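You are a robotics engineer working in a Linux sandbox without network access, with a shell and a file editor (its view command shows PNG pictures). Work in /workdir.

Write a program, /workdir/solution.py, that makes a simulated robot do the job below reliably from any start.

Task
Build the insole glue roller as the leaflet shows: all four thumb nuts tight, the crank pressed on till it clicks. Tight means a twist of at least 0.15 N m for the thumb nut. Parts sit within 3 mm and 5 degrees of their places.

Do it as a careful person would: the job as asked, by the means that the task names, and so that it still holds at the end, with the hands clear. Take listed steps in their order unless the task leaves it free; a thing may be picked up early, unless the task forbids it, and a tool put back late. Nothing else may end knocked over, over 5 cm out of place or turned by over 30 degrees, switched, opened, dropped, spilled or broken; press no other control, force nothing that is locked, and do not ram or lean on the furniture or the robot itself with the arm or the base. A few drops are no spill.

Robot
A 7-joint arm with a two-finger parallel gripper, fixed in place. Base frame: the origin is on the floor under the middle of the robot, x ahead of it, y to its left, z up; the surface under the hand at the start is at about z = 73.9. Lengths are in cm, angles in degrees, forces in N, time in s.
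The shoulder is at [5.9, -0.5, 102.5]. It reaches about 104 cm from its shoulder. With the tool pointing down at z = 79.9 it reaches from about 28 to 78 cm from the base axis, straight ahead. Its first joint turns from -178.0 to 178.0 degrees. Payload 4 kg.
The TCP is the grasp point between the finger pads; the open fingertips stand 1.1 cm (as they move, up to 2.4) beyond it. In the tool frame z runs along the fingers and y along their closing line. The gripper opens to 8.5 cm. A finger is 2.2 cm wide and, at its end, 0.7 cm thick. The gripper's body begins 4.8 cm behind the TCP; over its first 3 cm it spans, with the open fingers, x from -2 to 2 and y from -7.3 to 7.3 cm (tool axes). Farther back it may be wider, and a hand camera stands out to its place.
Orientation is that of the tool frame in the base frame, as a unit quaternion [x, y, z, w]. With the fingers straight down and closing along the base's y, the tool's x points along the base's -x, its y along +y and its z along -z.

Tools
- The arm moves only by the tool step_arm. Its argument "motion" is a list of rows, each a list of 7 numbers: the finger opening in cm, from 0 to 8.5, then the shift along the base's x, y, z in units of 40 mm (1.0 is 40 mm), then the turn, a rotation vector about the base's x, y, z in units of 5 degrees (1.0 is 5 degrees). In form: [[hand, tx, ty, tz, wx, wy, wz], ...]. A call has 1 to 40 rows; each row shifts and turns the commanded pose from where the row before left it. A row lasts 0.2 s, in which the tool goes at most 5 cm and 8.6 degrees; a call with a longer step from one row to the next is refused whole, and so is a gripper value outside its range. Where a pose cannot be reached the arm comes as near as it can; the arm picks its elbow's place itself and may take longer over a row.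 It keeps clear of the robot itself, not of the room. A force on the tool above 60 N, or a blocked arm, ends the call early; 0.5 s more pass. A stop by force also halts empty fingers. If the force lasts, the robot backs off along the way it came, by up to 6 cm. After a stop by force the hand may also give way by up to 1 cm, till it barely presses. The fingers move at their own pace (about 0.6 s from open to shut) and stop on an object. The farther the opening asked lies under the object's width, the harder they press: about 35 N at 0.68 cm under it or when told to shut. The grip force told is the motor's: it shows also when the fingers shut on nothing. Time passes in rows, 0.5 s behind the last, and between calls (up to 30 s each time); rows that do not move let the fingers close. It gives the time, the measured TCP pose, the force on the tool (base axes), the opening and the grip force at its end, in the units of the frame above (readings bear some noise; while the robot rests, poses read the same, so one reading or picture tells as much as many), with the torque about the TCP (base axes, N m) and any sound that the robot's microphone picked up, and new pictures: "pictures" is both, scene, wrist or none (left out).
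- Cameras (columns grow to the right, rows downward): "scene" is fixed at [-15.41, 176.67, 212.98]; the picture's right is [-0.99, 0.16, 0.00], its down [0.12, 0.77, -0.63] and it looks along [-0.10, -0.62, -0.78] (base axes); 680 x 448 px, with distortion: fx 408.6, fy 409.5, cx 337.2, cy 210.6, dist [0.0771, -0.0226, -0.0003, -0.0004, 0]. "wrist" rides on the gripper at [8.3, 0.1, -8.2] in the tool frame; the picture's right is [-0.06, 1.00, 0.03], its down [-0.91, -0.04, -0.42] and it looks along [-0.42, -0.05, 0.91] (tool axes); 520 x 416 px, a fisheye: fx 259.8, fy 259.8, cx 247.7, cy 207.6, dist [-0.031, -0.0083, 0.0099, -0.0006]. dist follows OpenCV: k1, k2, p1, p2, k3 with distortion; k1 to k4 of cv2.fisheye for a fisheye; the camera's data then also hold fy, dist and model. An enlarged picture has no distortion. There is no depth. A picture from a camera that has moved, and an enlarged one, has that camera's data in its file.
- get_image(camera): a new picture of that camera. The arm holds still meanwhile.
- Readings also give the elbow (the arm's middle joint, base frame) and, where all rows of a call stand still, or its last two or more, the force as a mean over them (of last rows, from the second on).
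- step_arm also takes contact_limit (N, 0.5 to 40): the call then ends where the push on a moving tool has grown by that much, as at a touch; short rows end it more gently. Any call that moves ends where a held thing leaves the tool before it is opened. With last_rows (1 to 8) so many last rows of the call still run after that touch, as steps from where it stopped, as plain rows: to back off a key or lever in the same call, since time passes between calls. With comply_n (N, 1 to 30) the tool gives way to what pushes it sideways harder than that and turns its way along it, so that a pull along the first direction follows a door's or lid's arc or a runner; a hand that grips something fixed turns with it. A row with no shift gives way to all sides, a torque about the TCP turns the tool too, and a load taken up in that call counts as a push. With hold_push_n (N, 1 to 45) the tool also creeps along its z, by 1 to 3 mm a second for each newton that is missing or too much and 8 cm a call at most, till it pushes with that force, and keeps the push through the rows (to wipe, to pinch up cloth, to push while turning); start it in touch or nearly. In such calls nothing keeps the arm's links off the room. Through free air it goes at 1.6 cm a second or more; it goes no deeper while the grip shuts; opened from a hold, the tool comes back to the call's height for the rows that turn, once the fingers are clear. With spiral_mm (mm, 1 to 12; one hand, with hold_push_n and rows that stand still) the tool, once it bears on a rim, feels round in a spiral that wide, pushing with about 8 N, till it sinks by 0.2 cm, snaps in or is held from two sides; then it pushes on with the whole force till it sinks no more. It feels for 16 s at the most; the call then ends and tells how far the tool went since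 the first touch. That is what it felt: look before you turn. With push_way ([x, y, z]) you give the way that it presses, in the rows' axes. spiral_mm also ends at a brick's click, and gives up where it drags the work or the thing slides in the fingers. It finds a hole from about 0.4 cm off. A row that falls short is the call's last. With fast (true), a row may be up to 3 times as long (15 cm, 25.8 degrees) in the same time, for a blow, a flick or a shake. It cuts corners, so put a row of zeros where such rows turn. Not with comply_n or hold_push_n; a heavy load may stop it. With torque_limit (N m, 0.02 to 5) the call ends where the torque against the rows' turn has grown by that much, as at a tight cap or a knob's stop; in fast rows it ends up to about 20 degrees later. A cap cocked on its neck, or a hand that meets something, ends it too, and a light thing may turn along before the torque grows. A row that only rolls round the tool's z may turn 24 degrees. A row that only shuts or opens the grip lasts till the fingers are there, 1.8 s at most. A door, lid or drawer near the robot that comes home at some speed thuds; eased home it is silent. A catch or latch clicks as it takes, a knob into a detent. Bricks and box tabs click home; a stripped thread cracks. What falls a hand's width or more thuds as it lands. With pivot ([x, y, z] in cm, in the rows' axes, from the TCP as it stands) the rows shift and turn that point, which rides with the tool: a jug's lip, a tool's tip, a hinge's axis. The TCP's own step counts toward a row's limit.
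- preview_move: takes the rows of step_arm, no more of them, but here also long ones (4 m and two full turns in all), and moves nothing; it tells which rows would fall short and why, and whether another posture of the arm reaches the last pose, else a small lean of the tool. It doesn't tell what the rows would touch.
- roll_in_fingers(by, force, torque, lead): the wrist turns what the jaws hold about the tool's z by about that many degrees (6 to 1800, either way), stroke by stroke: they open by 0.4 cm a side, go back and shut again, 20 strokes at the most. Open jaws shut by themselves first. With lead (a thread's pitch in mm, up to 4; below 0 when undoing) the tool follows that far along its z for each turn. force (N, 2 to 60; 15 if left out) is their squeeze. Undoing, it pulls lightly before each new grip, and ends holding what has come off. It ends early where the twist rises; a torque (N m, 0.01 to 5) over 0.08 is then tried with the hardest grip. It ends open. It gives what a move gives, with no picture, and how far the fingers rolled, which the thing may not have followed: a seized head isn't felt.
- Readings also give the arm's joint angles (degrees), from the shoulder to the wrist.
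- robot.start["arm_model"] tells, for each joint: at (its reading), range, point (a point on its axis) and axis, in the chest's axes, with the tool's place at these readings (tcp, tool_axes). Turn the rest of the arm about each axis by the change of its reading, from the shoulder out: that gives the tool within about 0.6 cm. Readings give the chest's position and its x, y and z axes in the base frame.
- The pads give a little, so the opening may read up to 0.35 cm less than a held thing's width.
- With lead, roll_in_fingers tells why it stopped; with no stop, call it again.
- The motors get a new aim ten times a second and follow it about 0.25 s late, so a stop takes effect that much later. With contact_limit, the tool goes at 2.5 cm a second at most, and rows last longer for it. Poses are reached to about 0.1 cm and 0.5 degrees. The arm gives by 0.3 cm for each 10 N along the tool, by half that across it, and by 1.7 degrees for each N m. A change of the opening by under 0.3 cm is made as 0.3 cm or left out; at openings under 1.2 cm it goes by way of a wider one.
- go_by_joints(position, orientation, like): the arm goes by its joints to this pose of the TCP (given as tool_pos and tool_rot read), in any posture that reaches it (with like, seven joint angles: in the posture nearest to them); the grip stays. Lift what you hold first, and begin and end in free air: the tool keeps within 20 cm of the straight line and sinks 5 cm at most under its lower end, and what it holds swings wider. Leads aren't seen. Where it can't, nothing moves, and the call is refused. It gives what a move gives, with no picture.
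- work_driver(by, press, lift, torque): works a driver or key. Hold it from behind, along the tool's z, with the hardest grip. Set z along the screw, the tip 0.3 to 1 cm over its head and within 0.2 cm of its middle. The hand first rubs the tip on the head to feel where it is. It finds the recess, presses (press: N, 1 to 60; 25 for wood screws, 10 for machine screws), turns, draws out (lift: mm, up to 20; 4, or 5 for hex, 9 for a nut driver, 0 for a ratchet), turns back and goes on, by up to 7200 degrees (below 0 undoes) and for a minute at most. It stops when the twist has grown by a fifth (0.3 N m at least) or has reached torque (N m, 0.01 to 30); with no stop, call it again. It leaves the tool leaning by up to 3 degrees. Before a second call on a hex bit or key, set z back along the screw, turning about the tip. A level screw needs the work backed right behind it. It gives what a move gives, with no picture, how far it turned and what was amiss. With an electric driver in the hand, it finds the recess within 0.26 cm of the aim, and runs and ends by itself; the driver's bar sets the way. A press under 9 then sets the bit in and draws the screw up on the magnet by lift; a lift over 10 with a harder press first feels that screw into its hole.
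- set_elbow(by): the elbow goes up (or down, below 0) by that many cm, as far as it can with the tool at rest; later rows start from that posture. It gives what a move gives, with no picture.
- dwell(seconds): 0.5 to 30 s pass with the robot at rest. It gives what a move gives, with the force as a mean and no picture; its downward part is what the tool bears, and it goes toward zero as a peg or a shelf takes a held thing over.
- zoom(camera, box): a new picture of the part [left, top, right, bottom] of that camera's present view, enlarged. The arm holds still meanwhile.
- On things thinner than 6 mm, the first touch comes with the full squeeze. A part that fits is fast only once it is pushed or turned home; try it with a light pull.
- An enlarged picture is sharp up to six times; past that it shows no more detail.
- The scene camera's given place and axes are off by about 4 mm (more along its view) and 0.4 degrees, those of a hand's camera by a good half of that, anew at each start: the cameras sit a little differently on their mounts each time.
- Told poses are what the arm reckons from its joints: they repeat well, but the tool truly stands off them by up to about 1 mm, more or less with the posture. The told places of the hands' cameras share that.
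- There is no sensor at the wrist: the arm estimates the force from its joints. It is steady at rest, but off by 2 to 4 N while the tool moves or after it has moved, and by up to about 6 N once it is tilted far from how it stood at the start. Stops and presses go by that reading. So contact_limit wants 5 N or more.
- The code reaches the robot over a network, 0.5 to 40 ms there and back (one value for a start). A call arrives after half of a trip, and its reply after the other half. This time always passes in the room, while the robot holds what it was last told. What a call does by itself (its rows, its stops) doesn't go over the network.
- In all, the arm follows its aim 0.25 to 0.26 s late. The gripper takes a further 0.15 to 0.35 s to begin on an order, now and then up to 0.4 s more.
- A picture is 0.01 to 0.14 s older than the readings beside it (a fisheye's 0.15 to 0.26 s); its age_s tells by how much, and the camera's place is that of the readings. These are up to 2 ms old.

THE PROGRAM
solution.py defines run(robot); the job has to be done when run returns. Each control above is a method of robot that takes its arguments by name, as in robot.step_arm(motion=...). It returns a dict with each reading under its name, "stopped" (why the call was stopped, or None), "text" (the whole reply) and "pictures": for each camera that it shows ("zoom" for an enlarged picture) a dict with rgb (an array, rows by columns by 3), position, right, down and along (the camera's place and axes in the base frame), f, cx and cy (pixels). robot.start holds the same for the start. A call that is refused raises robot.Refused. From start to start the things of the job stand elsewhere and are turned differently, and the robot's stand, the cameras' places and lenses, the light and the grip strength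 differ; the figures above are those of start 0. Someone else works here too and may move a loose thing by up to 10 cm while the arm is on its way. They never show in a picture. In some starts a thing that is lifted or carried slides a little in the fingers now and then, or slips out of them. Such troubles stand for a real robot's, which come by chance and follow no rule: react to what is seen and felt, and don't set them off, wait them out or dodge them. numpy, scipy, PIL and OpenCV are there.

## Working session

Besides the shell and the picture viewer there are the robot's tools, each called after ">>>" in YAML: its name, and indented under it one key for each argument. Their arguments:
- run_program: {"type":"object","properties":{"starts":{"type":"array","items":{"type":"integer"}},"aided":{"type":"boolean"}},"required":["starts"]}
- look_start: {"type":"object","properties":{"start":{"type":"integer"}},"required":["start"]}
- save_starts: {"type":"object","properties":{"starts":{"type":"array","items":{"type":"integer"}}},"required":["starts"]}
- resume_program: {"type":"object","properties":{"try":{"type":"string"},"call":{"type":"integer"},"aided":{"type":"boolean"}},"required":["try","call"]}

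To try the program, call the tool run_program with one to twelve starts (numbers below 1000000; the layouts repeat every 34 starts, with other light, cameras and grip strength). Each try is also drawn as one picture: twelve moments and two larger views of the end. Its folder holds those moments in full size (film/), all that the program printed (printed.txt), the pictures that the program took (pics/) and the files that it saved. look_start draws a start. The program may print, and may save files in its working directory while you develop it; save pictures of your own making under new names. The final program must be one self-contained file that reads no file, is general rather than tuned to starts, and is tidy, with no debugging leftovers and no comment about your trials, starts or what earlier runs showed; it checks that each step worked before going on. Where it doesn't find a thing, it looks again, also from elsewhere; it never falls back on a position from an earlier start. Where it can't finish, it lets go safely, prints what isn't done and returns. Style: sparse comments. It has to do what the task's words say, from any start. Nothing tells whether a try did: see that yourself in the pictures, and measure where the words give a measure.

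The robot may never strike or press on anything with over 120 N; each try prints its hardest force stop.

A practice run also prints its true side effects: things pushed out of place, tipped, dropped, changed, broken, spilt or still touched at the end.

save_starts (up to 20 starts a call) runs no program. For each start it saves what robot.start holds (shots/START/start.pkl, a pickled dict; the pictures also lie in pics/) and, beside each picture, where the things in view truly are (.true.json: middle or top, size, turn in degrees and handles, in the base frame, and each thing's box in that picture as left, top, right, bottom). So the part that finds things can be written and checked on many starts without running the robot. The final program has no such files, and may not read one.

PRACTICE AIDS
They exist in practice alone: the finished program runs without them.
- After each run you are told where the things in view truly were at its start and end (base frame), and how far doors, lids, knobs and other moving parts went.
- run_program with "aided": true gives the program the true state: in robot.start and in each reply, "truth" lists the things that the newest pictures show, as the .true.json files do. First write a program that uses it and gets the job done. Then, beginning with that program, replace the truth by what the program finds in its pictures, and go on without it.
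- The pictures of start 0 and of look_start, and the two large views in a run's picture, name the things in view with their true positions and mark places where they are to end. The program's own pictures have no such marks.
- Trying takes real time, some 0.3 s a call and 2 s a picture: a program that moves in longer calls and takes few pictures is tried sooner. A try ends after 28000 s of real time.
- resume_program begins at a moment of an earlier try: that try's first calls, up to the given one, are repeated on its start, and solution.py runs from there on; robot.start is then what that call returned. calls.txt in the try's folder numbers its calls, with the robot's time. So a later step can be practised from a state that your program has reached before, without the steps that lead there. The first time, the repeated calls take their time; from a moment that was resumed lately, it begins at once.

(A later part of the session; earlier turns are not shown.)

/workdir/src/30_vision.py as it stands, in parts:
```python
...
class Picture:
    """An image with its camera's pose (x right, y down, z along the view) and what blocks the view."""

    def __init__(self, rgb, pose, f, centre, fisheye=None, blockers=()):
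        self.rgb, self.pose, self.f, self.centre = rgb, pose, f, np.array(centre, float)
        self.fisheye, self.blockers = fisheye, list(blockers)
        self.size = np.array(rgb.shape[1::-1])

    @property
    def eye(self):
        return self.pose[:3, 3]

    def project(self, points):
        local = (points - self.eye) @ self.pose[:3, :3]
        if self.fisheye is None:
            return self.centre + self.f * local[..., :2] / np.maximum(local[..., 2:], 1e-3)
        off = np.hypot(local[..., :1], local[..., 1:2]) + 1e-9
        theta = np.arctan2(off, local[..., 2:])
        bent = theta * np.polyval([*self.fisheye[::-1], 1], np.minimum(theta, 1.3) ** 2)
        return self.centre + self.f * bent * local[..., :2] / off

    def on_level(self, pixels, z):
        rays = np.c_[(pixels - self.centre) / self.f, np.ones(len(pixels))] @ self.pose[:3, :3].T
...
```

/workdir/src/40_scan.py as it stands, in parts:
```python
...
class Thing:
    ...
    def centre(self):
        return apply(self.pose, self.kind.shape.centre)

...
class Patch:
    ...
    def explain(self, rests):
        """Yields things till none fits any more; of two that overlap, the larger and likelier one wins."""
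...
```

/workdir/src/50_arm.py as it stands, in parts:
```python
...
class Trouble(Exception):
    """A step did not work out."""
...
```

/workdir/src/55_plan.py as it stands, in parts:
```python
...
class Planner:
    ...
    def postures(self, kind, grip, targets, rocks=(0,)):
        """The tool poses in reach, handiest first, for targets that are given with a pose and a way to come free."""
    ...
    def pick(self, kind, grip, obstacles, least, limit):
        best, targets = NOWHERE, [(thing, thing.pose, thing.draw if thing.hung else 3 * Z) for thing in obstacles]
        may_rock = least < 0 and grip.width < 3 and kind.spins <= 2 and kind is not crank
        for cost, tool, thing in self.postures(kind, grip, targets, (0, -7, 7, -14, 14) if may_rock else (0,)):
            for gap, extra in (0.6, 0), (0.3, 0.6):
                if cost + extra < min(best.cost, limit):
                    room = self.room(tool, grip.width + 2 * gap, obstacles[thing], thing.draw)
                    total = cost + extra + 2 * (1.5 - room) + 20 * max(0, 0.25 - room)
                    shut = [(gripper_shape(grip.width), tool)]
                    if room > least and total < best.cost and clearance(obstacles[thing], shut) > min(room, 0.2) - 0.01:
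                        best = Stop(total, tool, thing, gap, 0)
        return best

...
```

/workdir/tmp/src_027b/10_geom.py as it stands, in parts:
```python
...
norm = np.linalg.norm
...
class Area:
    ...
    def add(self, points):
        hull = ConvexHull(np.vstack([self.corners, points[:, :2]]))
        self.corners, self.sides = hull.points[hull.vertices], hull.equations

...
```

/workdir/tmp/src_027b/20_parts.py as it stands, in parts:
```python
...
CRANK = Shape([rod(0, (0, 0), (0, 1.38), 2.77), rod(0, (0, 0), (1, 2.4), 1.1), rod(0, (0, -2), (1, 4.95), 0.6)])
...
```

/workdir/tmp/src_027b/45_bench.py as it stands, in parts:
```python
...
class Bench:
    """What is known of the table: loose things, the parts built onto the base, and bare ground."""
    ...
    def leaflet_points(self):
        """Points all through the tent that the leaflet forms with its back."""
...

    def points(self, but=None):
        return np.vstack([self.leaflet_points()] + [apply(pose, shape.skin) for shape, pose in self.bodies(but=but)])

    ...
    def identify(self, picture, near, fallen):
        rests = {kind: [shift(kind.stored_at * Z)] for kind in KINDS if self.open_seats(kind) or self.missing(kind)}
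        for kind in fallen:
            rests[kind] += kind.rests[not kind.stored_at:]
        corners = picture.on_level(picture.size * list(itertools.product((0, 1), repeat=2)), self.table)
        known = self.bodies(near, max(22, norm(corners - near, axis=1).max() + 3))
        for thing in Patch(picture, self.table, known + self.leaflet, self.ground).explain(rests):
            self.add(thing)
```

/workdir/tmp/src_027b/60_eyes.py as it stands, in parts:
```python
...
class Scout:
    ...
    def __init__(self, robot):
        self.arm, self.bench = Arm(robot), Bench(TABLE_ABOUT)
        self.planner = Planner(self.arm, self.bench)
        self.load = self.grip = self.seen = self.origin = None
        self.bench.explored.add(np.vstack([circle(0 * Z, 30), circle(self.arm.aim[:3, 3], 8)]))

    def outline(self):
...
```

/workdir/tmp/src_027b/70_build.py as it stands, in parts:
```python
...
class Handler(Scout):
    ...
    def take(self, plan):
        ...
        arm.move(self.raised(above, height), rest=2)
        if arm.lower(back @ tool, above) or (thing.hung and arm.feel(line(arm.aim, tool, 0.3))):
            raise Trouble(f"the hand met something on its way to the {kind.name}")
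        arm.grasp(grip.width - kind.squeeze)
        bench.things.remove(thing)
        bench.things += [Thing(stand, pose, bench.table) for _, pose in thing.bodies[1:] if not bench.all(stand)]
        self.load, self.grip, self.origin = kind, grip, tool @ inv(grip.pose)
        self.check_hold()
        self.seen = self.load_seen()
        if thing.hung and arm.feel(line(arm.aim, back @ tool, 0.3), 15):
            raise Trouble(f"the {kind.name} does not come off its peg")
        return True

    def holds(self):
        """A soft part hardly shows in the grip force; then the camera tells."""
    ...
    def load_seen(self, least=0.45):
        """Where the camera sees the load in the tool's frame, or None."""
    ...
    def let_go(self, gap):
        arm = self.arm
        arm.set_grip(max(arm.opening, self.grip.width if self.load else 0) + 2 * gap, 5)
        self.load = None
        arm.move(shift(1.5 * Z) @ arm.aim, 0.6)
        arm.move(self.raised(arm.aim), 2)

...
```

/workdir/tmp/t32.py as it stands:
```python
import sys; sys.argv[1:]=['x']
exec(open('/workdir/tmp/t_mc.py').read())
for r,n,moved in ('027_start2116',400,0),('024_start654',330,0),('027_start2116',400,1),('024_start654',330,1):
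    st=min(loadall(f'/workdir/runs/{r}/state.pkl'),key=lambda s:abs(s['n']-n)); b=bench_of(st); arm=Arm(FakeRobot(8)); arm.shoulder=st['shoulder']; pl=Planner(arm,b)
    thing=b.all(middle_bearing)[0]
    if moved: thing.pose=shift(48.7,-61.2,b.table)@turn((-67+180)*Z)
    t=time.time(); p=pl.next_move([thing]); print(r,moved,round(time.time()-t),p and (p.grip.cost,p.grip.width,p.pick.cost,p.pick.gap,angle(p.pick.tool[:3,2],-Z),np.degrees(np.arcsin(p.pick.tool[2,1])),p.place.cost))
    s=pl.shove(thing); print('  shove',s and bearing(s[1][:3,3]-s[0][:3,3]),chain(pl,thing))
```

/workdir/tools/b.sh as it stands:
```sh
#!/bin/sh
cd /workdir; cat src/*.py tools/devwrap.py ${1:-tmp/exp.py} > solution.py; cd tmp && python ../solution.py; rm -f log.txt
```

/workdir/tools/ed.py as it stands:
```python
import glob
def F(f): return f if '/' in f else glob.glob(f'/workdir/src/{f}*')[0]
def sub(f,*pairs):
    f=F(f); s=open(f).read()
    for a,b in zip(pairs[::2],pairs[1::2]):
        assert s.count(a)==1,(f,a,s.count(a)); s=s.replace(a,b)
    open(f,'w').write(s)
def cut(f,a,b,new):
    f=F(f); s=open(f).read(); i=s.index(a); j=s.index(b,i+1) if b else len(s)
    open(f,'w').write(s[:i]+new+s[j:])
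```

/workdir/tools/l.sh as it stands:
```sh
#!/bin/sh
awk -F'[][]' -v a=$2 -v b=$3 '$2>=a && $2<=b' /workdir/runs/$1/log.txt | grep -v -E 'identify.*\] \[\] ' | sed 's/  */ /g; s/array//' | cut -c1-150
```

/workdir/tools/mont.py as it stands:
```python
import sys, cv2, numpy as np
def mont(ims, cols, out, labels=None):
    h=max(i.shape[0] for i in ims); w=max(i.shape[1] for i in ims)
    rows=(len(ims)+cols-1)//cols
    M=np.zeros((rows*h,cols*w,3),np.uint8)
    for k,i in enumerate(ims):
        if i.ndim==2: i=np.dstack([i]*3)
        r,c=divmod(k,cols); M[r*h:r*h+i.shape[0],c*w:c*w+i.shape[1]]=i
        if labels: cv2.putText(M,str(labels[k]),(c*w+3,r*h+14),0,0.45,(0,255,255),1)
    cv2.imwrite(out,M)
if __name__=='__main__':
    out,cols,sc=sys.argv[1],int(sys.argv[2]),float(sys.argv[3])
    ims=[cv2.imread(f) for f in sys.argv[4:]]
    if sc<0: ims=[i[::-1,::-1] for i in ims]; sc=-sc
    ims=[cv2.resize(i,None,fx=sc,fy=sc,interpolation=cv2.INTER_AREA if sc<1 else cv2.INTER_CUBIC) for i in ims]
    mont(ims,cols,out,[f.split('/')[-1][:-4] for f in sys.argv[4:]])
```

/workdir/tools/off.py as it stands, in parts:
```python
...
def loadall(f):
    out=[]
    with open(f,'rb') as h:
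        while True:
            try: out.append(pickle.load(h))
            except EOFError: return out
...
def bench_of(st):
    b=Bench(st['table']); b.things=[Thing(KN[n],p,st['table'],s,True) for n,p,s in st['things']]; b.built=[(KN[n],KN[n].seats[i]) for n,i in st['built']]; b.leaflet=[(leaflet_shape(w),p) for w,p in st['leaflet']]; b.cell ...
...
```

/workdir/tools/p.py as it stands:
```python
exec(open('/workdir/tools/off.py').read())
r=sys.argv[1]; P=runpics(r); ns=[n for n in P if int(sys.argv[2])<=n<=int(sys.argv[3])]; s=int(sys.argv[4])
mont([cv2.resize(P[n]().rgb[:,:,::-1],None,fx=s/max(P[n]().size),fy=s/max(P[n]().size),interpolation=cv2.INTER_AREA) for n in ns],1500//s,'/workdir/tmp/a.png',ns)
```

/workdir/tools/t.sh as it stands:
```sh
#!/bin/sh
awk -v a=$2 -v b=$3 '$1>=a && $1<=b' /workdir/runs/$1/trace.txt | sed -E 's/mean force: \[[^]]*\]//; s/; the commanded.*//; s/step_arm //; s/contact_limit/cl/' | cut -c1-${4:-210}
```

```bash
cd /workdir && PYTHONPATH=tools python - <<'E'
from ed import *
sub('25_', '''    @property
    def colours(self):
''','''    @property
    def oblong(self):
        return self.spins <= 2 and self.shape is not CRANK

    @property
    def colours(self):
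''')
sub('55_', '''        may_rock = least < 0 and grip.width < 3 and kind.spins <= 2 and kind is not crank
        for cost, tool, thing in self.postures(kind, grip, targets, (0, -7, 7, -14, 14) if may_rock else (0,)):
''','''        rocks = (0, -7, 7, -14, 14) if least < 0 and grip.width < 3 and kind.oblong else (0,)
        for cost, tool, thing in self.postures(kind, grip, targets, rocks):
''')
sub('60_', '''        self.load = self.grip = self.seen = self.origin = None
''','''        self.load = self.grip = self.seen = self.origin = None
        self.regripping = False
''')
sub('70_', '''        self.seen = self.load_seen()
        if thing.hung and''','''        self.seen = self.load_seen()
        self.regripping = kind.oblong and self.seen is None and not self.regripping
        if self.regripping:
            self.let_go(plan.pick.gap)
            raise Trouble(f"the {kind.name} is not held where it should be")
        if thing.hung and''')
sub('45_', '''    def points(self, but=None):
''','''    def under_leaflet(self, point):
        tent = self.leaflet_points()
        return ((norm((tent - point)[:, :2], axis=1) < 1.2) & (tent[:, 2] > self.table + 12)).any()

    def points(self, but=None):
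''','''self.ground).explain(rests):
            self.add(thing)
''','''self.ground).explain(rests):
            if thing.kind.colour != "grey" or not self.under_leaflet(thing.centre):
                self.add(thing)
''')
E
python - <<'E'
exec(open('/workdir/tools/off.py').read())
for f in sorted(glob.glob('/workdir/runs/02[2-7]_*/state.pkl')):
    seen=set()
    for st in loadall(f)[::3]:
        b=bench_of(st)
        for t in b.things:
            if t.kind.colour=='grey' and b.under_leaflet(t.centre): seen.add((t.kind.name,*t.centre.round().tolist()))
    if seen: print(f,seen)
print(Bench(73).under_leaflet(0*Z))
E
python tmp/t32.py; sh tools/b.sh; python -c "print([(s,s%34) for s in (3000,3034,3068,3049,3083,3032,3047,3058)])"
```

```text
/workdir/runs/027_start2556/state.pkl {('feed plate', 86.0, 25.0, 76.0)}
False
027_start2116 0 2 (0.0, 1.78, np.float64(5.512950895018496), 0.6, np.float64(7.000000000928333), np.float64(-6.999999999994997), np.float64(0.23094978998237425))
  shove -90.0 ['r7/0w1.78', 'D0/0w1.78']
024_start654 0 2 (0.0, 1.78, np.float64(5.510951511061341), 0.6, np.float64(7.000000000927341), np.float64(-6.9999999999940155), np.float64(0.2151878289830773))
  shove -90.0 ['r7/0w1.78', 'D0/0w1.78']
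027_start2116 1 4 (1.9, 1.78, np.float64(11.78145890320718), 0.6, np.float64(30.731642874402755), np.float64(6.9999999999929985), np.float64(1.115533239785055))
  shove None ['r31/30w1.78', 'D0/0w1.78']
024_start654 1 4 (0.8333333333333333, 1.78, np.float64(7.802869123908735), 0.6, np.float64(8.057312715468905), np.float64(-6.9999999999929985), np.float64(0.3709432127255532))
  shove None ['r8/4w1.78', 'D0/0w1.78']
[(3000, 8), (3034, 8), (3068, 8), (3049, 23), (3083, 23), (3032, 6), (3047, 21), (3058, 32)]
```

```bash
cd /workdir && grep -c -E 'regripping|under_leaflet|rocked' solution.py && tail -3 solution.py && ls runs | tail -2
```

```text
7
    try: _tighten(self,seat)
    except _Done: self.let_go(0.2)
Arm.roll=_r; Builder.tighten=_tg
028_start5010
028_start5011
```

>>> run_program:
  starts: [5006,3000,3034,2556,2155,1247,3049,3047,3058,3061]
  aided: true

```text
start 5006: the program ran to its end; ended at 1315 s after 594 calls; force stops 0; side effects: none; picture: runs/029_start5006/film.png
truly, at the start (base frame, cm): glue roller base middle [41.4, -30.0, 81.4], turned -116.0 degrees; glue trough middle [36.0, -10.8, 74.7], turned 138.0 degrees; bottom bearing middle [28.6, -46.1, 75.2], turned -24.0 degrees; bottom bearing middle [26.1, -70.2, 75.2], turned 117.0 degrees; ribbed roller middle [53.4, -7.9, 76.6], turned 148.0 degrees; feed plate middle [11.9, -46.2, 76.6], turned -112.0 degrees; middle bearing middle [29.1, -18.4, 75.8], turned -50.0 degrees; middle bearing middle [45.8, -64.8, 75.8], turned -45.0 degrees; rubber roller middle [60.6, -11.2, 76.6], turned -32.0 degrees; bearing cover middle [6.0, -45.1, 74.4], turned 156.0 degrees; bearing cover middle [2.5, -58.1, 74.4], turned -23.0 degrees; buffer sleeve middle [25.9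, -30.6, 74.6], turned 151.0 degrees; buffer sleeve middle [47.3, -40.3, 74.6], turned 107.0 degrees; buffer sleeve middle [10.6, -66.1, 74.6], turned 10.0 degrees; buffer sleeve middle [49.4, -44.1, 74.6], turned -14.0 degrees; top bridge middle [43.2, 3.9, 74.1], turned 80.0 degrees
truly, at the end (base frame, cm): glue roller base middle [41.4, -30.0, 81.4], turned -116.0 degrees; bottom bearing middle [39.3, -37.7, 76.8], turned 64.0 degrees; bottom bearing middle [46.1, -23.7, 76.8], turned -115.0 degrees; ribbed roller middle [42.3, -31.6, 78.3], turned 154.0 degrees; feed plate middle [38.1, -28.4, 78.2], turned -116.0 degrees; middle bearing middle [39.4, -37.7, 80.6], turned 64.0 degrees; middle bearing middle [46.1, -23.7, 80.6], turned 64.0 degrees; rubber roller middle [42.8, -30.7, 82.8], turned -26.0 degrees; bearing cover middle [46.1, -23.6, 83.6], turned -116.0 degrees; bearing cover middle [39.4, -37.7, 83.6], turned 64.0 degrees; buffer sleeve middle [41.8, -38.9, 85.4], turned 140.0 degrees; buffer sleeve middle [43.6, -22.4, 85.4], turned 96.0 degrees; buffer sleeve middle [36.9, -36.5, 85.4], turned 44.0 degrees; buffer sleeve middle [48.5, -24.8, 85.4], turned -10.0 degrees; top bridge middle [42.7, -30.7, 86.9], turned 65.0 degrees; thumb nut middle [36.9, -36.5, 89.0], turned 17.0 degrees
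The glue roller is built: all four thumb nuts are tight and the crank has clicked on.

start 3000: the program ran to its end; ended at 1219 s after 552 calls; force stops 0; side effects: none; picture: runs/029_start3000/film.png
truly, at the start (base frame, cm): glue roller base middle [41.4, -30.1, 81.4], turned -116.0 degrees; glue trough middle [36.0, -10.8, 74.7], turned 138.0 degrees; bottom bearing middle [28.6, -46.1, 75.2], turned -24.0 degrees; bottom bearing middle [26.1, -70.2, 75.2], turned 117.0 degrees; ribbed roller middle [53.4, -7.9, 76.6], turned 148.0 degrees; feed plate middle [11.9, -46.2, 76.6], turned -112.0 degrees; middle bearing middle [29.1, -18.4, 75.8], turned -51.0 degrees; middle bearing middle [45.8, -64.8, 75.8], turned -45.0 degrees; rubber roller middle [60.5, -11.2, 76.6], turned -32.0 degrees; bearing cover middle [6.0, -45.1, 74.4], turned 156.0 degrees; bearing cover middle [2.4, -58.1, 74.4], turned -23.0 degrees; buffer sleeve middle [25.9, -30.6, 74.6], turned 151.0 degrees; buffer sleeve middle [47.2, -40.3, 74.6], turned 107.0 degrees; buffer sleeve middle [10.6, -66.1, 74.6], turned 10.0 degrees; buffer sleeve middle [49.4, -44.2, 74.6], turned -14.0 degrees; top bridge middle [43.2, 3.8, 74.1], turned 80.0 degrees
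truly, at the end (base frame, cm): glue roller base middle [41.4, -30.1, 81.4], turned -116.0 degrees; glue trough middle [42.7, -30.8, 76.3], turned 64.0 degrees; bottom bearing middle [39.3, -37.7, 76.8], turned 64.0 degrees; bottom bearing middle [46.1, -23.6, 76.8], turned -116.0 degrees; ribbed roller middle [42.3, -31.6, 78.3], turned 154.0 degrees; feed plate middle [38.1, -28.5, 78.2], turned -116.0 degrees; middle bearing middle [39.4, -37.7, 80.6], turned -116.0 degrees; middle bearing middle [46.1, -23.6, 80.6], turned 65.0 degrees; rubber roller middle [42.7, -30.7, 82.8], turned 154.0 degrees; bearing cover middle [39.4, -37.7, 83.6], turned -116.0 degrees; bearing cover middle [46.1, -23.6, 83.6], turned 65.0 degrees; buffer sleeve middle [48.6, -24.8, 85.4], turned 155.0 degrees; buffer sleeve middle [43.7, -22.5, 85.4], turned 112.0 degrees; buffer sleeve middle [41.7, -38.9, 85.4], turned 74.0 degrees; buffer sleeve middle [36.9, -36.6, 85.4], turned -8.0 degrees; top bridge middle [42.7, -30.7, 86.9], turned 65.0 degrees
The glue roller is built: all four thumb nuts are tight and the crank has clicked on.

start 3034: the program ran to its end; ended at 1332 s after 589 calls; force stops 0; side effects: none; picture: runs/029_start3034/film.png
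truly, at the start (base frame, cm): glue roller base middle [41.4, -30.0, 81.4], turned -116.0 degrees; glue trough middle [36.0, -10.8, 74.7], turned 138.0 degrees; bottom bearing middle [28.6, -46.1, 75.2], turned -24.0 degrees; bottom bearing middle [26.1, -70.2, 75.2], turned 117.0 degrees; ribbed roller middle [53.4, -7.9, 76.6], turned 148.0 degrees; feed plate middle [11.9, -46.2, 76.6], turned -112.0 degrees; middle bearing middle [29.1, -18.4, 75.8], turned -50.0 degrees; middle bearing middle [45.8, -64.8, 75.8], turned -45.0 degrees; rubber roller middle [60.6, -11.2, 76.6], turned -32.0 degrees; bearing cover middle [6.0, -45.1, 74.4], turned 156.0 degrees; bearing cover middle [2.5, -58.1, 74.4], turned -23.0 degrees; buffer sleeve middle [25.9, -30.6, 74.6], turned 151.0 degrees; buffer sleeve middle [47.3, -40.3, 74.6], turned 107.0 degrees; buffer sleeve middle [10.6, -66.1, 74.6], turned 10.0 degrees; buffer sleeve middle [49.4, -44.1, 74.6], turned -14.0 degrees; top bridge middle [43.2, 3.9, 74.1], turned 80.0 degrees
truly, at the end (base frame, cm): glue roller base middle [41.4, -30.0, 81.4], turned -116.0 degrees; bottom bearing middle [39.3, -37.7, 76.8], turned 64.0 degrees; bottom bearing middle [46.2, -23.6, 76.8], turned -116.0 degrees; ribbed roller middle [42.4, -31.5, 78.3], turned 154.0 degrees; feed plate middle [38.1, -28.5, 78.2], turned -115.0 degrees; middle bearing middle [39.4, -37.7, 80.6], turned -116.0 degrees; middle bearing middle [46.1, -23.7, 80.6], turned 64.0 degrees; rubber roller middle [42.8, -30.7, 82.8], turned 154.0 degrees; bearing cover middle [39.4, -37.8, 83.6], turned 64.0 degrees; bearing cover middle [46.1, -23.7, 83.6], turned 64.0 degrees; buffer sleeve middle [37.0, -36.5, 85.4], turned 171.0 degrees; buffer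 sleeve middle [41.8, -38.8, 85.4], turned 56.0 degrees; buffer sleeve middle [43.7, -22.5, 85.4], turned 74.0 degrees; buffer sleeve middle [48.6, -24.8, 85.4], turned -3.0 degrees; top bridge middle [42.7, -30.6, 86.9], turned -116.0 degrees; thumb nut middle [36.9, -36.5, 89.0], turned 18.0 degrees
The glue roller is built: all four thumb nuts are tight and the crank has clicked on.

start 2556: the program ran to its end; ended at 1251 s after 601 calls; force stops 0; side effects: none; picture: runs/029_start2556/film.png
truly, at the start (base frame, cm): glue roller base middle [48.9, 28.5, 80.9], turned -61.0 degrees; glue trough middle [27.4, 28.1, 74.2], turned -43.0 degrees; bottom bearing middle [69.0, 5.5, 74.7], turned -50.0 degrees; bottom bearing middle [62.5, 31.0, 74.7], turned 146.0 degrees; ribbed roller middle [35.1, 49.1, 76.1], turned -149.0 degrees; feed plate middle [38.9, 7.8, 76.1], turned -75.0 degrees; middle bearing middle [45.5, 0.5, 75.3], turned 143.0 degrees; middle bearing middle [82.2, 9.3, 75.3], turned -81.0 degrees; rubber roller middle [41.3, 54.0, 76.1], turned 31.0 degrees; bearing cover middle [52.7, 8.8, 73.9], turned 33.0 degrees; bearing cover middle [46.1, -8.3, 73.9], turned 15.0 degrees; buffer sleeve middle [41.2, 16.5, 74.1], turned 158.0 degrees; buffer sleeve middle [52.8, -4.6, 74.1], turned 23.0 degrees; buffer sleeve middle [69.8, 19.9, 74.1], turned -162.0 degrees; buffer sleeve middle [67.0, 12.3, 74.1], turned -172.0 degrees; top bridge middle [17.2, 49.9, 73.6], turned -47.0 degrees
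truly, at the end (base frame, cm): glue roller base middle [48.9, 28.5, 80.9], turned -61.0 degrees; bottom bearing middle [54.0, 22.3, 76.3], turned -61.0 degrees; bottom bearing middle [46.4, 36.0, 76.3], turned -61.0 degrees; ribbed roller middle [50.7, 28.3, 77.8], turned -151.0 degrees; feed plate middle [45.7, 26.7, 77.7], turned -61.0 degrees; middle bearing middle [54.0, 22.3, 80.1], turned 119.0 degrees; middle bearing middle [46.4, 36.0, 80.1], turned -61.0 degrees; rubber roller middle [50.2, 29.1, 82.3], turned 29.0 degrees; bearing cover middle [46.4, 36.0, 83.1], turned 119.0 degrees; bearing cover middle [54.0, 22.4, 83.1], turned 119.0 degrees; buffer sleeve middle [56.3, 23.6, 84.9], turned 142.0 degrees; buffer sleeve middle [51.6, 21.1, 84.9], turned 21.0 degrees; buffer sleeve middle [48.8, 37.3, 84.9], turned -174.0 degrees; buffer sleeve middle [44.1, 34.7, 84.9], turned -143.0 degrees; top bridge middle [50.1, 29.2, 86.4], turned -61.0 degrees; thumb nut middle [48.8, 37.3, 88.5], turned 12.0 degrees
The glue roller is built: all four thumb nuts are tight and the crank has clicked on.

start 2155: the program ran to its end; ended at 1222 s after 558 calls; force stops 0; side effects: none; picture: runs/029_start2155/film.png
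truly, at the start (base frame, cm): glue roller base middle [39.8, 45.3, 81.5], turned -68.0 degrees; glue trough middle [22.0, 43.2, 74.8], turned 156.0 degrees; bottom bearing middle [49.1, 28.4, 75.3], turned -84.0 degrees; bottom bearing middle [49.3, 18.5, 75.3], turned -169.0 degrees; ribbed roller middle [24.5, 65.3, 76.7], turned -142.0 degrees; feed plate middle [31.6, 28.9, 76.8], turned -74.0 degrees; middle bearing middle [69.9, 10.4, 75.9], turned 65.0 degrees; middle bearing middle [69.3, 28.6, 75.9], turned 92.0 degrees; rubber roller middle [30.1, 70.9, 76.7], turned 38.0 degrees; bearing cover middle [41.5, 18.2, 74.5], turned 96.0 degrees; bearing cover middle [68.6, 43.4, 74.5], turned -81.0 degrees; buffer sleeve middle [79.2, 22.3, 74.7], turned 121.0 degrees; buffer sleeve middle [50.0, 6.6, 74.7], turned 6.0 degrees; buffer sleeve middle [48.0, 53.4, 74.7], turned -59.0 degrees; top bridge middle [12.3, 61.7, 74.2], turned -45.0 degrees; thumb nut middle [27.3, 51.1, 74.5], turned 5.0 degrees
truly, at the end (base frame, cm): glue roller base middle [39.8, 45.3, 81.5], turned -68.0 degrees; bottom bearing middle [44.0, 38.7, 76.9], turned -68.0 degrees; bottom bearing middle [38.3, 53.2, 76.9], turned 111.0 degrees; ribbed roller middle [41.5, 45.0, 78.5], turned -158.0 degrees; feed plate middle [36.4, 44.0, 78.4], turned -69.0 degrees; middle bearing middle [44.0, 38.6, 80.7], turned 112.0 degrees; middle bearing middle [38.3, 53.2, 80.7], turned 112.0 degrees; rubber roller middle [41.2, 45.9, 82.9], turned 22.0 degrees; bearing cover middle [44.0, 38.6, 83.8], turned 112.0 degrees; bearing cover middle [38.3, 53.2, 83.8], turned -68.0 degrees; buffer sleeve middle [35.7, 52.1, 85.5], turned 175.0 degrees; buffer sleeve middle [41.5, 37.7, 85.5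], turned 44.0 degrees; buffer sleeve middle [40.8, 54.2, 85.5], turned -165.0 degrees; buffer sleeve middle [46.5, 39.7, 85.5], turned 159.0 degrees; top bridge middle [41.2, 45.9, 87.0], turned -68.0 degrees; thumb nut middle [35.7, 52.1, 89.1], turned 19.0 degrees
The glue roller is built: all four thumb nuts are tight and the crank has clicked on.

start 1247: the program ran to its end; ended at 1668 s after 732 calls; force stops 0; side effects: none; picture: runs/029_start1247/film.png
truly, at the start (base frame, cm): glue roller base middle [37.7, 54.5, 80.9], turned -20.0 degrees; glue trough middle [16.3, 50.2, 74.1], turned -160.0 degrees; bottom bearing middle [24.6, 45.7, 74.6], turned -26.0 degrees; bottom bearing middle [74.2, 45.2, 74.6], turned 115.0 degrees; ribbed roller middle [18.1, 69.1, 76.0], turned -130.0 degrees; feed plate middle [30.6, 37.3, 76.1], turned -31.0 degrees; middle bearing middle [69.2, 37.4, 75.3], turned 26.0 degrees; middle bearing middle [64.0, 10.3, 75.3], turned -75.0 degrees; rubber roller middle [22.3, 75.8, 76.0], turned 50.0 degrees; bearing cover middle [56.2, 48.9, 73.8], turned -111.0 degrees; bearing cover middle [54.4, 34.5, 73.8], turned 140.0 degrees; buffer sleeve middle [72.8, 18.4, 74.0], turned -125.0 degrees; buffer sleeve middle [47.1, 38.7, 74.0], turned 30.0 degrees; buffer sleeve middle [53.5, 18.4, 74.0], turned 122.0 degrees; buffer sleeve middle [64.1, 33.1, 74.0], turned -149.0 degrees; top bridge middle [0.4, 62.8, 73.5], turned -44.0 degrees
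truly, at the end (base frame, cm): glue roller base middle [37.7, 54.5, 80.9], turned -20.0 degrees; bottom bearing middle [31.0, 58.5, 76.2], turned -20.0 degrees; bottom bearing middle [45.6, 53.2, 76.2], turned 160.0 degrees; feed plate middle [36.5, 51.1, 77.7], turned -20.0 degrees; middle bearing middle [45.6, 53.2, 80.1], turned -20.0 degrees; middle bearing middle [30.9, 58.5, 80.1], turned -20.0 degrees; rubber roller middle [38.2, 55.9, 82.2], turned 70.0 degrees; bearing cover middle [45.6, 53.2, 83.1], turned -20.0 degrees; bearing cover middle [30.9, 58.5, 83.1], turned 160.0 degrees; buffer sleeve middle [31.9, 61.1, 84.9], turned -54.0 degrees; buffer sleeve middle [44.7, 50.7, 84.9], turned 40.0 degrees; buffer sleeve middle [29.9, 56.0, 84.9], turned -176.0 degrees; buffer sleeve middle [46.5, 55.7, 84.9], turned -125.0 degrees; top bridge middle [38.3, 55.8, 86.4], turned 160.0 degrees; thumb nut middle [30.0, 56.0, 88.4], turned -49.0 degrees; thumb nut middle [31.9, 61.1, 88.4], turned 121.0 degrees
The glue roller is built: all four thumb nuts are tight and the crank has clicked on.

start 3049: the program ran to its end; ended at 1008 s after 465 calls; force stops 0; side effects: none; picture: runs/029_start3049/film.png
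truly, at the start (base frame, cm): glue roller base middle [37.7, 54.5, 80.9], turned -20.0 degrees; glue trough middle [16.3, 50.3, 74.1], turned -160.0 degrees; bottom bearing middle [24.6, 45.7, 74.6], turned -26.0 degrees; bottom bearing middle [74.2, 45.2, 74.6], turned 115.0 degrees; ribbed roller middle [18.1, 69.1, 76.0], turned -130.0 degrees; feed plate middle [30.6, 37.3, 76.1], turned -31.0 degrees; middle bearing middle [69.2, 37.4, 75.3], turned 26.0 degrees; middle bearing middle [64.0, 10.3, 75.3], turned -75.0 degrees; rubber roller middle [22.3, 75.8, 76.0], turned 50.0 degrees; bearing cover middle [56.2, 48.9, 73.8], turned -111.0 degrees; bearing cover middle [54.4, 34.5, 73.8], turned 140.0 degrees; buffer sleeve middle [72.8, 18.4, 74.0], turned -125.0 degrees; buffer sleeve middle [47.1, 38.7, 74.0], turned 30.0 degrees; buffer sleeve middle [64.1, 33.1, 74.0], turned -149.0 degrees; top bridge middle [0.4, 62.8, 73.5], turned -44.0 degrees; thumb nut middle [49.4, 46.1, 73.8], turned 0.0 degrees
truly, at the end (base frame, cm): glue roller base middle [37.7, 54.5, 80.9], turned -20.0 degrees; bottom bearing middle [31.0, 58.5, 76.2], turned -20.0 degrees; bottom bearing middle [45.5, 53.1, 76.2], turned 160.0 degrees; feed plate middle [36.5, 51.0, 77.7], turned -20.0 degrees; middle bearing middle [45.6, 53.1, 80.1], turned -20.0 degrees; middle bearing middle [30.9, 58.5, 80.1], turned -20.0 degrees; rubber roller middle [38.3, 55.8, 82.2], turned 70.0 degrees; bearing cover middle [45.6, 53.2, 83.1], turned -19.0 degrees; bearing cover middle [30.9, 58.5, 83.1], turned 160.0 degrees; buffer sleeve middle [46.5, 55.7, 84.9], turned -70.0 degrees; buffer sleeve middle [44.6, 50.6, 84.9], turned 70.0 degrees; buffer sleeve middle [30.0, 56.0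, 84.9], turned -177.0 degrees; buffer sleeve middle [31.8, 61.1, 84.9], turned -125.0 degrees; top bridge middle [38.3, 55.8, 86.4], turned 160.0 degrees; thumb nut middle [30.0, 56.0, 88.4], turned -60.0 degrees; thumb nut middle [31.9, 61.1, 88.4], turned 121.0 degrees
The glue roller is built: all four thumb nuts are tight and the crank has clicked on.

start 3047: the program ran to its end; ended at 1227 s after 568 calls; force stops 0; side effects: none; picture: runs/029_start3047/film.png
truly, at the start (base frame, cm): glue roller base middle [49.8, 52.8, 82.5], turned -38.0 degrees; glue trough middle [32.5, 40.4, 75.8], turned -120.0 degrees; bottom bearing middle [57.7, 19.2, 76.3], turned 145.0 degrees; bottom bearing middle [53.0, 34.1, 76.3], turned 141.0 degrees; ribbed roller middle [29.0, 64.0, 77.7], turned -138.0 degrees; feed plate middle [46.2, 24.0, 77.7], turned -68.0 degrees; middle bearing middle [64.5, 33.0, 76.9], turned -45.0 degrees; middle bearing middle [75.1, 25.5, 76.9], turned 25.0 degrees; rubber roller middle [34.1, 70.0, 77.7], turned 42.0 degrees; bearing cover middle [49.0, 14.7, 75.5], turned -74.0 degrees; bearing cover middle [45.7, 37.1, 75.5], turned 32.0 degrees; buffer sleeve middle [77.2, 34.9, 75.7], turned 3.0 degrees; buffer sleeve middle [83.0, 16.6, 75.7], turned -158.0 degrees; buffer sleeve middle [61.0, 36.3, 75.7], turned 128.0 degrees; top bridge middle [17.2, 56.8, 75.2], turned -19.0 degrees; thumb nut middle [40.9, 35.7, 75.4], turned -50.0 degrees
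truly, at the end (base frame, cm): glue roller base middle [49.8, 52.8, 82.5], turned -38.0 degrees; bottom bearing middle [44.5, 58.7, 77.9], turned -38.0 degrees; bottom bearing middle [56.9, 49.1, 77.9], turned -38.0 degrees; ribbed roller middle [51.4, 53.3, 79.4], turned -128.0 degrees; feed plate middle [47.6, 49.9, 79.3], turned -38.0 degrees; middle bearing middle [44.5, 58.8, 81.7], turned -38.0 degrees; middle bearing middle [56.8, 49.1, 81.7], turned -38.0 degrees; rubber roller middle [50.6, 54.0, 83.9], turned 52.0 degrees; bearing cover middle [44.5, 58.8, 84.7], turned -38.0 degrees; bearing cover middle [56.8, 49.1, 84.7], turned -38.0 degrees; buffer sleeve middle [58.5, 51.2, 86.5], turned 26.0 degrees; buffer sleeve middle [55.2, 46.9, 86.5], turned 37.0 degrees; buffer sleeve middle [46.3, 60.8, 86.5], turned -120.0 degrees; buffer sleeve middle [42.9, 56.6, 86.5], turned 151.0 degrees; top bridge middle [50.7, 54.0, 88.0], turned -38.0 degrees; thumb nut middle [42.9, 56.6, 90.1], turned -85.0 degrees
The glue roller is built: all four thumb nuts are tight and the crank has clicked on.

start 3058: the program ran to its end; ended at 1063 s after 491 calls; force stops 0; side effects: none; picture: runs/029_start3058/film.png
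truly, at the start (base frame, cm): glue roller base middle [41.3, 47.3, 82.3], turned 41.0 degrees; glue trough middle [26.0, 38.7, 75.6], turned -53.0 degrees; bottom bearing middle [86.8, 27.8, 76.1], turned -32.0 degrees; bottom bearing middle [50.7, 39.3, 76.1], turned 27.0 degrees; ribbed roller middle [27.2, 61.9, 77.5], turned -145.0 degrees; feed plate middle [36.3, 24.4, 77.5], turned -60.0 degrees; middle bearing middle [50.2, 0.8, 76.7], turned 66.0 degrees; middle bearing middle [47.6, 15.0, 76.7], turned 112.0 degrees; rubber roller middle [33.0, 67.2, 77.5], turned 35.0 degrees; bearing cover middle [74.5, 10.8, 75.3], turned 146.0 degrees; bearing cover middle [59.4, 23.3, 75.3], turned 89.0 degrees; buffer sleeve middle [41.7, 15.9, 75.5], turned 110.0 degrees; buffer sleeve middle [40.1, 33.5, 75.5], turned -169.0 degrees; buffer sleeve middle [49.3, 29.9, 75.5], turned -47.0 degrees; buffer sleeve middle [44.2, 28.1, 75.5], turned -23.0 degrees; top bridge middle [15.2, 60.5, 75.0], turned -64.0 degrees
truly, at the end (base frame, cm): glue roller base middle [41.3, 47.3, 82.3], turned 41.0 degrees; glue trough middle [40.4, 48.4, 77.2], turned -139.0 degrees; bottom bearing middle [46.3, 53.5, 77.7], turned -139.0 degrees; bottom bearing middle [34.5, 43.3, 77.7], turned 41.0 degrees; ribbed roller middle [41.2, 49.1, 79.2], turned -49.0 degrees; feed plate middle [43.8, 44.5, 79.1], turned 41.0 degrees; middle bearing middle [46.3, 53.6, 81.5], turned -139.0 degrees; middle bearing middle [34.5, 43.3, 81.5], turned -139.0 degrees; rubber roller middle [40.4, 48.4, 83.7], turned -49.0 degrees; bearing cover middle [46.3, 53.6, 84.5], turned -139.0 degrees; bearing cover middle [34.5, 43.3, 84.5], turned 41.0 degrees; buffer sleeve middle [48.0, 51.5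, 86.3], turned 139.0 degrees; buffer sleeve middle [44.5, 55.6, 86.3], turned -56.0 degrees; buffer sleeve middle [32.7, 45.4, 86.3], turned 2.0 degrees; top bridge middle [40.4, 48.5, 87.8], turned -139.0 degrees; thumb nut middle [36.2, 41.2, 89.9], turned -56.0 degrees
The glue roller is built: all four thumb nuts are tight and the crank has clicked on.

start 3061: the program ran to its end; ended at 969 s after 441 calls; force stops 0; side effects: none; picture: runs/029_start3061/film.png
truly, at the start (base frame, cm): glue roller base middle [56.8, 35.5, 80.9], turned -142.0 degrees; glue trough middle [37.7, 31.8, 74.2], turned -60.0 degrees; bottom bearing middle [29.0, 32.9, 74.7], turned 34.0 degrees; bottom bearing middle [55.0, 4.7, 74.7], turned -40.0 degrees; ribbed roller middle [42.3, 51.5, 76.1], turned -148.0 degrees; feed plate middle [46.2, 15.3, 76.1], turned -30.0 degrees; middle bearing middle [67.4, -13.6, 75.3], turned -162.0 degrees; middle bearing middle [67.8, 14.6, 75.3], turned -108.0 degrees; rubber roller middle [48.4, 56.6, 76.1], turned 32.0 degrees; bearing cover middle [83.3, -0.4, 73.9], turned -102.0 degrees; bearing cover middle [60.5, 24.6, 73.9], turned -45.0 degrees; buffer sleeve middle [73.3, 33.0, 74.1], turned 161.0 degrees; buffer sleeve middle [76.1, 29.7, 74.1], turned -117.0 degrees; top bridge middle [25.6, 56.2, 73.6], turned -85.0 degrees; thumb nut middle [59.2, 3.9, 73.8], turned -25.0 degrees; thumb nut middle [78.5, 13.5, 73.8], turned -15.0 degrees
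truly, at the end (base frame, cm): glue roller base middle [56.8, 35.5, 80.9], turned -142.0 degrees; glue trough middle [57.8, 34.3, 75.8], turned -142.0 degrees; bottom bearing middle [51.7, 29.5, 76.3], turned -142.0 degrees; bottom bearing middle [63.9, 39.1, 76.3], turned 38.0 degrees; ribbed roller middle [57.0, 33.7, 77.8], turned 128.0 degrees; feed plate middle [54.6, 38.4, 77.7], turned -142.0 degrees; middle bearing middle [63.9, 39.1, 80.1], turned -142.0 degrees; middle bearing middle [51.6, 29.5, 80.1], turned -142.0 degrees; rubber roller middle [57.8, 34.3, 82.3], turned -52.0 degrees; bearing cover middle [63.9, 39.1, 83.1], turned -142.0 degrees; bearing cover middle [51.6, 29.5, 83.1], turned 38.0 degrees; buffer sleeve middle [62.3, 41.3, 84.9], turned 169.0 degrees; buffer sleeve middle [65.6, 37.0, 84.9], turned 15.0 degrees; top bridge middle [57.8, 34.3, 86.4], turned -142.0 degrees; thumb nut middle [49.9, 31.6, 88.5], turned -24.0 degrees; thumb nut middle [65.5, 37.0, 88.5], turned -40.0 degrees
The glue roller is built: all four thumb nuts are tight and the crank has clicked on.
```

```bash
cd /workdir && for d in runs/029_*; do echo "== ${d##*start}"; grep -E 'TROUBLE|SHOVE|RELAY' $d/log.txt | sed 's/stopped in row [0-9]*: the held thing left.*/slip/; s/cost .* w /w /; s/ drop.*//; s/TROUBLE //' | cut -c1-70 | tr '\n' ';'; echo; done
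```

```text
== 1247
[80] bottom bearing RELAY w 1.78 tilt 30.0 30.0;[158] the ribbed roller has slid too far in the fingers;[397] slip;[463] the top bridge does not sit on its seat;[642] slip;[660] thumb nut RELAY w 2.4 tilt 21.09 15.0;
== 2155
[308] the buffer sleeve does not go onto its seat;[351] buffer sleeve RELAY w 1.8 tilt 0.0 0.0;[367] buffer sleeve RELAY w 1.8 tilt 60.0 30.0;
== 2556
[93] slip;[131] bottom bearing RELAY w 7.58 tilt 30.0 60.0;[486] slip;
== 3000
[125] slip;[144] feed plate RELAY w 0.18 tilt 17.03 30.0;[205] middle bearing RELAY w 1.78 tilt 7.0 0.0;[266] the bearing cover is not in the fingers;
== 3034
[158] middle bearing RELAY w 1.78 tilt 7.0 0.0;[168] slip;[188] middle bearing RELAY w 7.58 tilt 60.0 30.0;[437] slip;[465] slip;[510] thumb nut RELAY w 2.4 tilt 60.0 30.0;
== 3047
[49] slip;[156] slip;[175] feed plate RELAY w 0.18 tilt 17.82 45.0;[238] slip;
== 3049
[78] bottom bearing RELAY w 1.78 tilt 30.0 30.0;
== 3058
[80] bottom bearing RELAY w 1.78 tilt 45.0 45.0;[346] slip;
== 3061

== 5006
[87] slip;[180] middle bearing RELAY w 1.78 tilt 7.0 0.0;[190] slip;[349] slip;[372] buffer sleeve RELAY w 1.8 tilt 60.0 30.0;[524] slip;
```

```bash
cd /workdir && sh tools/t.sh 029_start3034 163 170 | cut -c1-230; sh tools/l.sh 029_start3034 158 200 | cut -c1-150; sh tools/t.sh 029_start5006 185 192 | cut -c1-230;  sh tools/l.sh 029_start5006 180 225 | cut -c1-150; sh tools/t.sh 029_start3000 210 217 | cut -c1-230; sh tools/l.sh 029_start3000 205 225 | cut -c1-150; sh tools/l.sh 029_start1247 440 490 | cut -c1-150; python tools/p.py 029_start3034 160 178 250; cp tmp/a.png tmp/b.png; python tools/p.py 029_start1247 450 472 250; python -c "
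import cv2,numpy as np
cv2.imwrite('tmp/a.png',np.vstack([cv2.imread('tmp/b.png')[:250],cv2.imread('tmp/a.png')[:250]]))"
```

```text
163 5 {} 354.9 [45.52, -64.43, 84.28] [-0.2, -1.2, 0.2] [0.32, -0.1, 0.2] 2.96 0.1 [-58.1, 74.0, 11.1, 14.2, -12.7, 85.3, -74.0] 
164 20 {'cl': 8} 359.5 [45.73, -64.59, 78.98] [0.7, 0.4, -0.6] [-0.13, 0.13, 0.21] 2.96 0.2 [-57.6, 75.9, 10.9, 19.5, -12.7, 78.2, -73.2] 
165 4 {} 361.2 [45.73, -64.61, 79.09] [1.4, 0.2, 1.6] [-0.11, 0.22, 0.16] 1.79 29.6 [-57.7, 75.8, 10.9, 19.5, -12.8, 78.1, -73.2] 
166 4 {} 362.6 [45.74, -64.61, 79.09] [1.1, -0.2, 2.5] [0.0, 0.09, 0.12] 1.79 29.2 [-57.6, 75.8, 10.9, 19.6, -12.7, 78.1, -73.2] 
168 26 {} 366.2 [39.35, -60.94, 86.03] [0.8, -1.2, -0.8] [0.49, -0.07, 0.11] 0.96 0.0 [-59.9, 61.3, 6.3, 39.2, -6.5, 76.8, -27.6] stopped in row 15: the held thing left the tool
169 5 {} 367.9 [39.35, -60.96, 86.01] [0.2, -1.6, -0.9] [0.45, -0.13, 0.14] 2.56 0.0 [-59.9, 61.3, 6.3, 39.3, -6.5, 76.7, -27.6] 
170 5 {} 369.5 [39.37, -60.96, 87.58] [1.4, -0.3, -0.7] [0.26, 0.13, 0.01] 2.56 0.1 [-59.9, 60.7, 6.4, 37.7, -6.5, 78.8, -27.7] 
[158] seen [-0.03 0.02 -0.1 0.09] [1.03 0.98]
[158] SNAP 343.7
[158] middle bearing RELAY cost 0.0 5.53 0.23 w 1.78 tilt 7.0 0.0 drop 0
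[167] inhand [ 0.01 -0.01 0.07] [0.4 0.22 0.15] [1.04 0.98] 1.79 29.2
[168] TROUBLE stopped in row 15: the held thing left the tool; the commanded pose is now the measured one
[174] identify [ 53.63 -65.71] [('middle bearing', 0.92)] 0.66
[188] examined middle bearing [ 46.33 -64.1 74.55] 4 [ 46.31 -64.06 74.55] 90.0 0.97
[188] middle bearing RELAY cost 3.7 3.55 1.35 w 7.58 tilt 60.0 30.0 drop 0
[197] inhand [-0.36 0.01 0.48] [-0.09 9.25 -0.03] [0.94 0.95] 7.6 28.0
[200] inhand [-0.07 -0.03 0. ] [-0.07 -0.55 0.02] [1. 0.94] 7.6 28.3
[200] SLID [ 0. -0. -0.16] -0.0
185 5 {} 392.6 [45.63, -64.36, 84.23] [0.1, 0.6, -0.1] [-0.17, 0.21, 0.07] 2.95 0.0 [-51.5, 75.5, 62.0, 18.5, -61.9, 88.5, -66.7] 
186 20 {'cl': 8} 397.4 [45.83, -64.55, 78.88] [-0.7, 0.1, 0.9] [0.06, -0.03, -0.05] 2.95 0.0 [-50.9, 79.1, 60.7, 20.4, -61.5, 84.1, -65.8] 
187 4 {} 399.1 [45.82, -64.57, 78.93] [-0.9, -0.6, 1.6] [-0.05, -0.09, -0.02] 1.8 23.2 [-50.9, 79.1, 60.7, 20.4, -61.4, 84.1, -65.8] 
188 4 {} 400.4 [45.83, -64.55, 78.93] [-0.7, 0.1, 1.6] [-0.04, -0.09, -0.04] 1.8 23.3 [-50.9, 79.1, 60.7, 20.3, -61.4, 84.2, -65.8] 
190 23 {} 405.4 [34.99, -57.93, 81.87] [-0.4, -0.7, 1.9] [0.02, -0.17, -0.02] 1.03 0.0 [-43.7, 65.7, 55.7, 55.5, -50.0, 79.0, -2.7]  | stopped in row 23: the held thing left the tool
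191 5 {} 407.2 [34.98, -57.93, 81.87] [-0.4, -0.7, 2.1] [0.02, -0.16, -0.01] 2.56 0.1 [-43.7, 65.7, 55.7, 55.5, -50.0, 79.0, -2.7] 
192 5 {} 408.8 [35.01, -57.91, 83.4] [-0.1, -0.4, -0.3] [0.08, -0.15, -0.03] 2.56 0.2 [-43.8, 64.6, 55.8, 54.7, -49.2, 80.5, -3.2] 
[180] seen [-0.02 0.01 -0.08 -0.07] [1.02 0.97]
[180] SNAP 381.4
[180] middle bearing RELAY cost 0.0 5.45 0.22 w 1.78 tilt 7.0 0.0 drop 0
[189] inhand [ 0.09 0. -0.04] [ 0.16 -0.02 0.13] [1.04 0.98] 1.8 23.3
[190] TROUBLE stopped in row 23: the held thing left the tool; the commanded pose is now the measured one
[196] identify [ 34.61 -59. ] [('middle bearing', 0.99)] 0.4
[209] examined middle bearing [ 35.29 -58.96 75.82] 4 [ 35.27 -58.96 75.82] 180.0 0.98
[209] middle bearing direct cost 0.0 2.25 0.83 w 1.78 tilt 0.0 0.0 drop 0
[218] inhand [0.02 0.02 0.03] [ 0.03 0.28 -0.01] [1.04 0.98] 1.8 22.6
[220] inhand [0. 0.02 0.01] [-0.02 0.25 -0.03] [1.04 0.98] 1.8 22.7
[223] left 0.01 want 0 entry 10.83 [-2.7 2.4 7.5]
210 5 {} 457.6 [45.48, -64.53, 84.18] [0.6, -2.1, -1.5] [0.52, 0.16, 0.11] 3.0 0.1 [-59.3, 74.6, -0.6, 13.2, -0.9, 85.4, -75.4] 
211 20 {'cl': 8} 462.1 [45.6, -64.65, 78.89] [2.0, -0.5, -0.7] [0.15, 0.36, 0.25] 3.0 0.0 [-59.3, 76.1, -0.5, 19.4, -1.0, 77.7, -75.2] 
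212 4 {} 463.9 [45.6, -64.67, 78.96] [1.6, -1.7, 1.4] [0.29, 0.31, 0.26] 1.8 27.1 [-59.3, 76.0, -0.5, 19.4, -1.0, 77.7, -75.2] 
213 4 {} 465.2 [45.61, -64.66, 78.96] [1.8, -1.7, 1.5] [0.3, 0.31, 0.26] 1.8 27.5 [-59.3, 76.0, -0.5, 19.5, -1.0, 77.7, -75.2] 
215 26 {} 471.1 [35.02, -58.04, 81.89] [0.9, -0.6, -1.7] [0.21, 0.09, 0.17] 1.8 27.2 [-68.5, 59.0, -12.8, 53.6, 11.8, 68.4, -2.7] 
217 3 {} 472.4 [35.01, -57.94, 80.83] [-0.6, -1.4, -1.4] [0.21, 0.1, 0.19] 1.8 27.8 [-68.5, 59.6, -12.6, 54.5, 11.8, 67.0, -2.8] 
[205] seen [-0.02 0.01 -0.08 0.21] [1.03 0.98]
[205] SNAP 446.3
[205] middle bearing RELAY cost 0.0 5.55 0.24 w 1.78 tilt 7.0 0.0 drop 0
[214] inhand [-0.07 0.01 0. ] [ 0.51 -0.01 -0.01] [1.04 0.98] 1.8 27.5
[216] inhand [-0.1 0.02 0.02] [0.26 0.02 0.04] [1.05 0.99] 1.8 27.2
[221] middle bearing direct cost 0.0 2.22 0.76 w 1.78 tilt 0.0 0.0 drop 0
[444] inhand [ 0.04 -0.03 -0.15] [-0.35 0.13 -0.06] [0.92 0.86] 2.41 31.5
[446] inhand [ 0.05 -0.03 -0.14] [-0.38 -0.12 -0.09] [0.87 0.81] 2.41 31.7
[449] left 2.61 want 0 entry 2.81 [ 0.4 -1.7 1. ]
[452] inhand [ 0.11 -0.01 -0.16] [ -0.19 -11.95 -0.18] [0.38 0.84] 2.41 31.2
[452] SLID [ 0.08 -0. -0.01] -11.95
[458] left 0.8 want 0 entry 2.81 [1.2 1.5 2.6]
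[463] seen [-0.02 0.02 0.83 0.1 ] [0.91 0.86]
[463] TROUBLE the top bridge does not sit on its seat
[479] examined top bridge [38.24 55.88 87.2 ] 4 [41.86 55.69 83.22] 111.83 0.0
```

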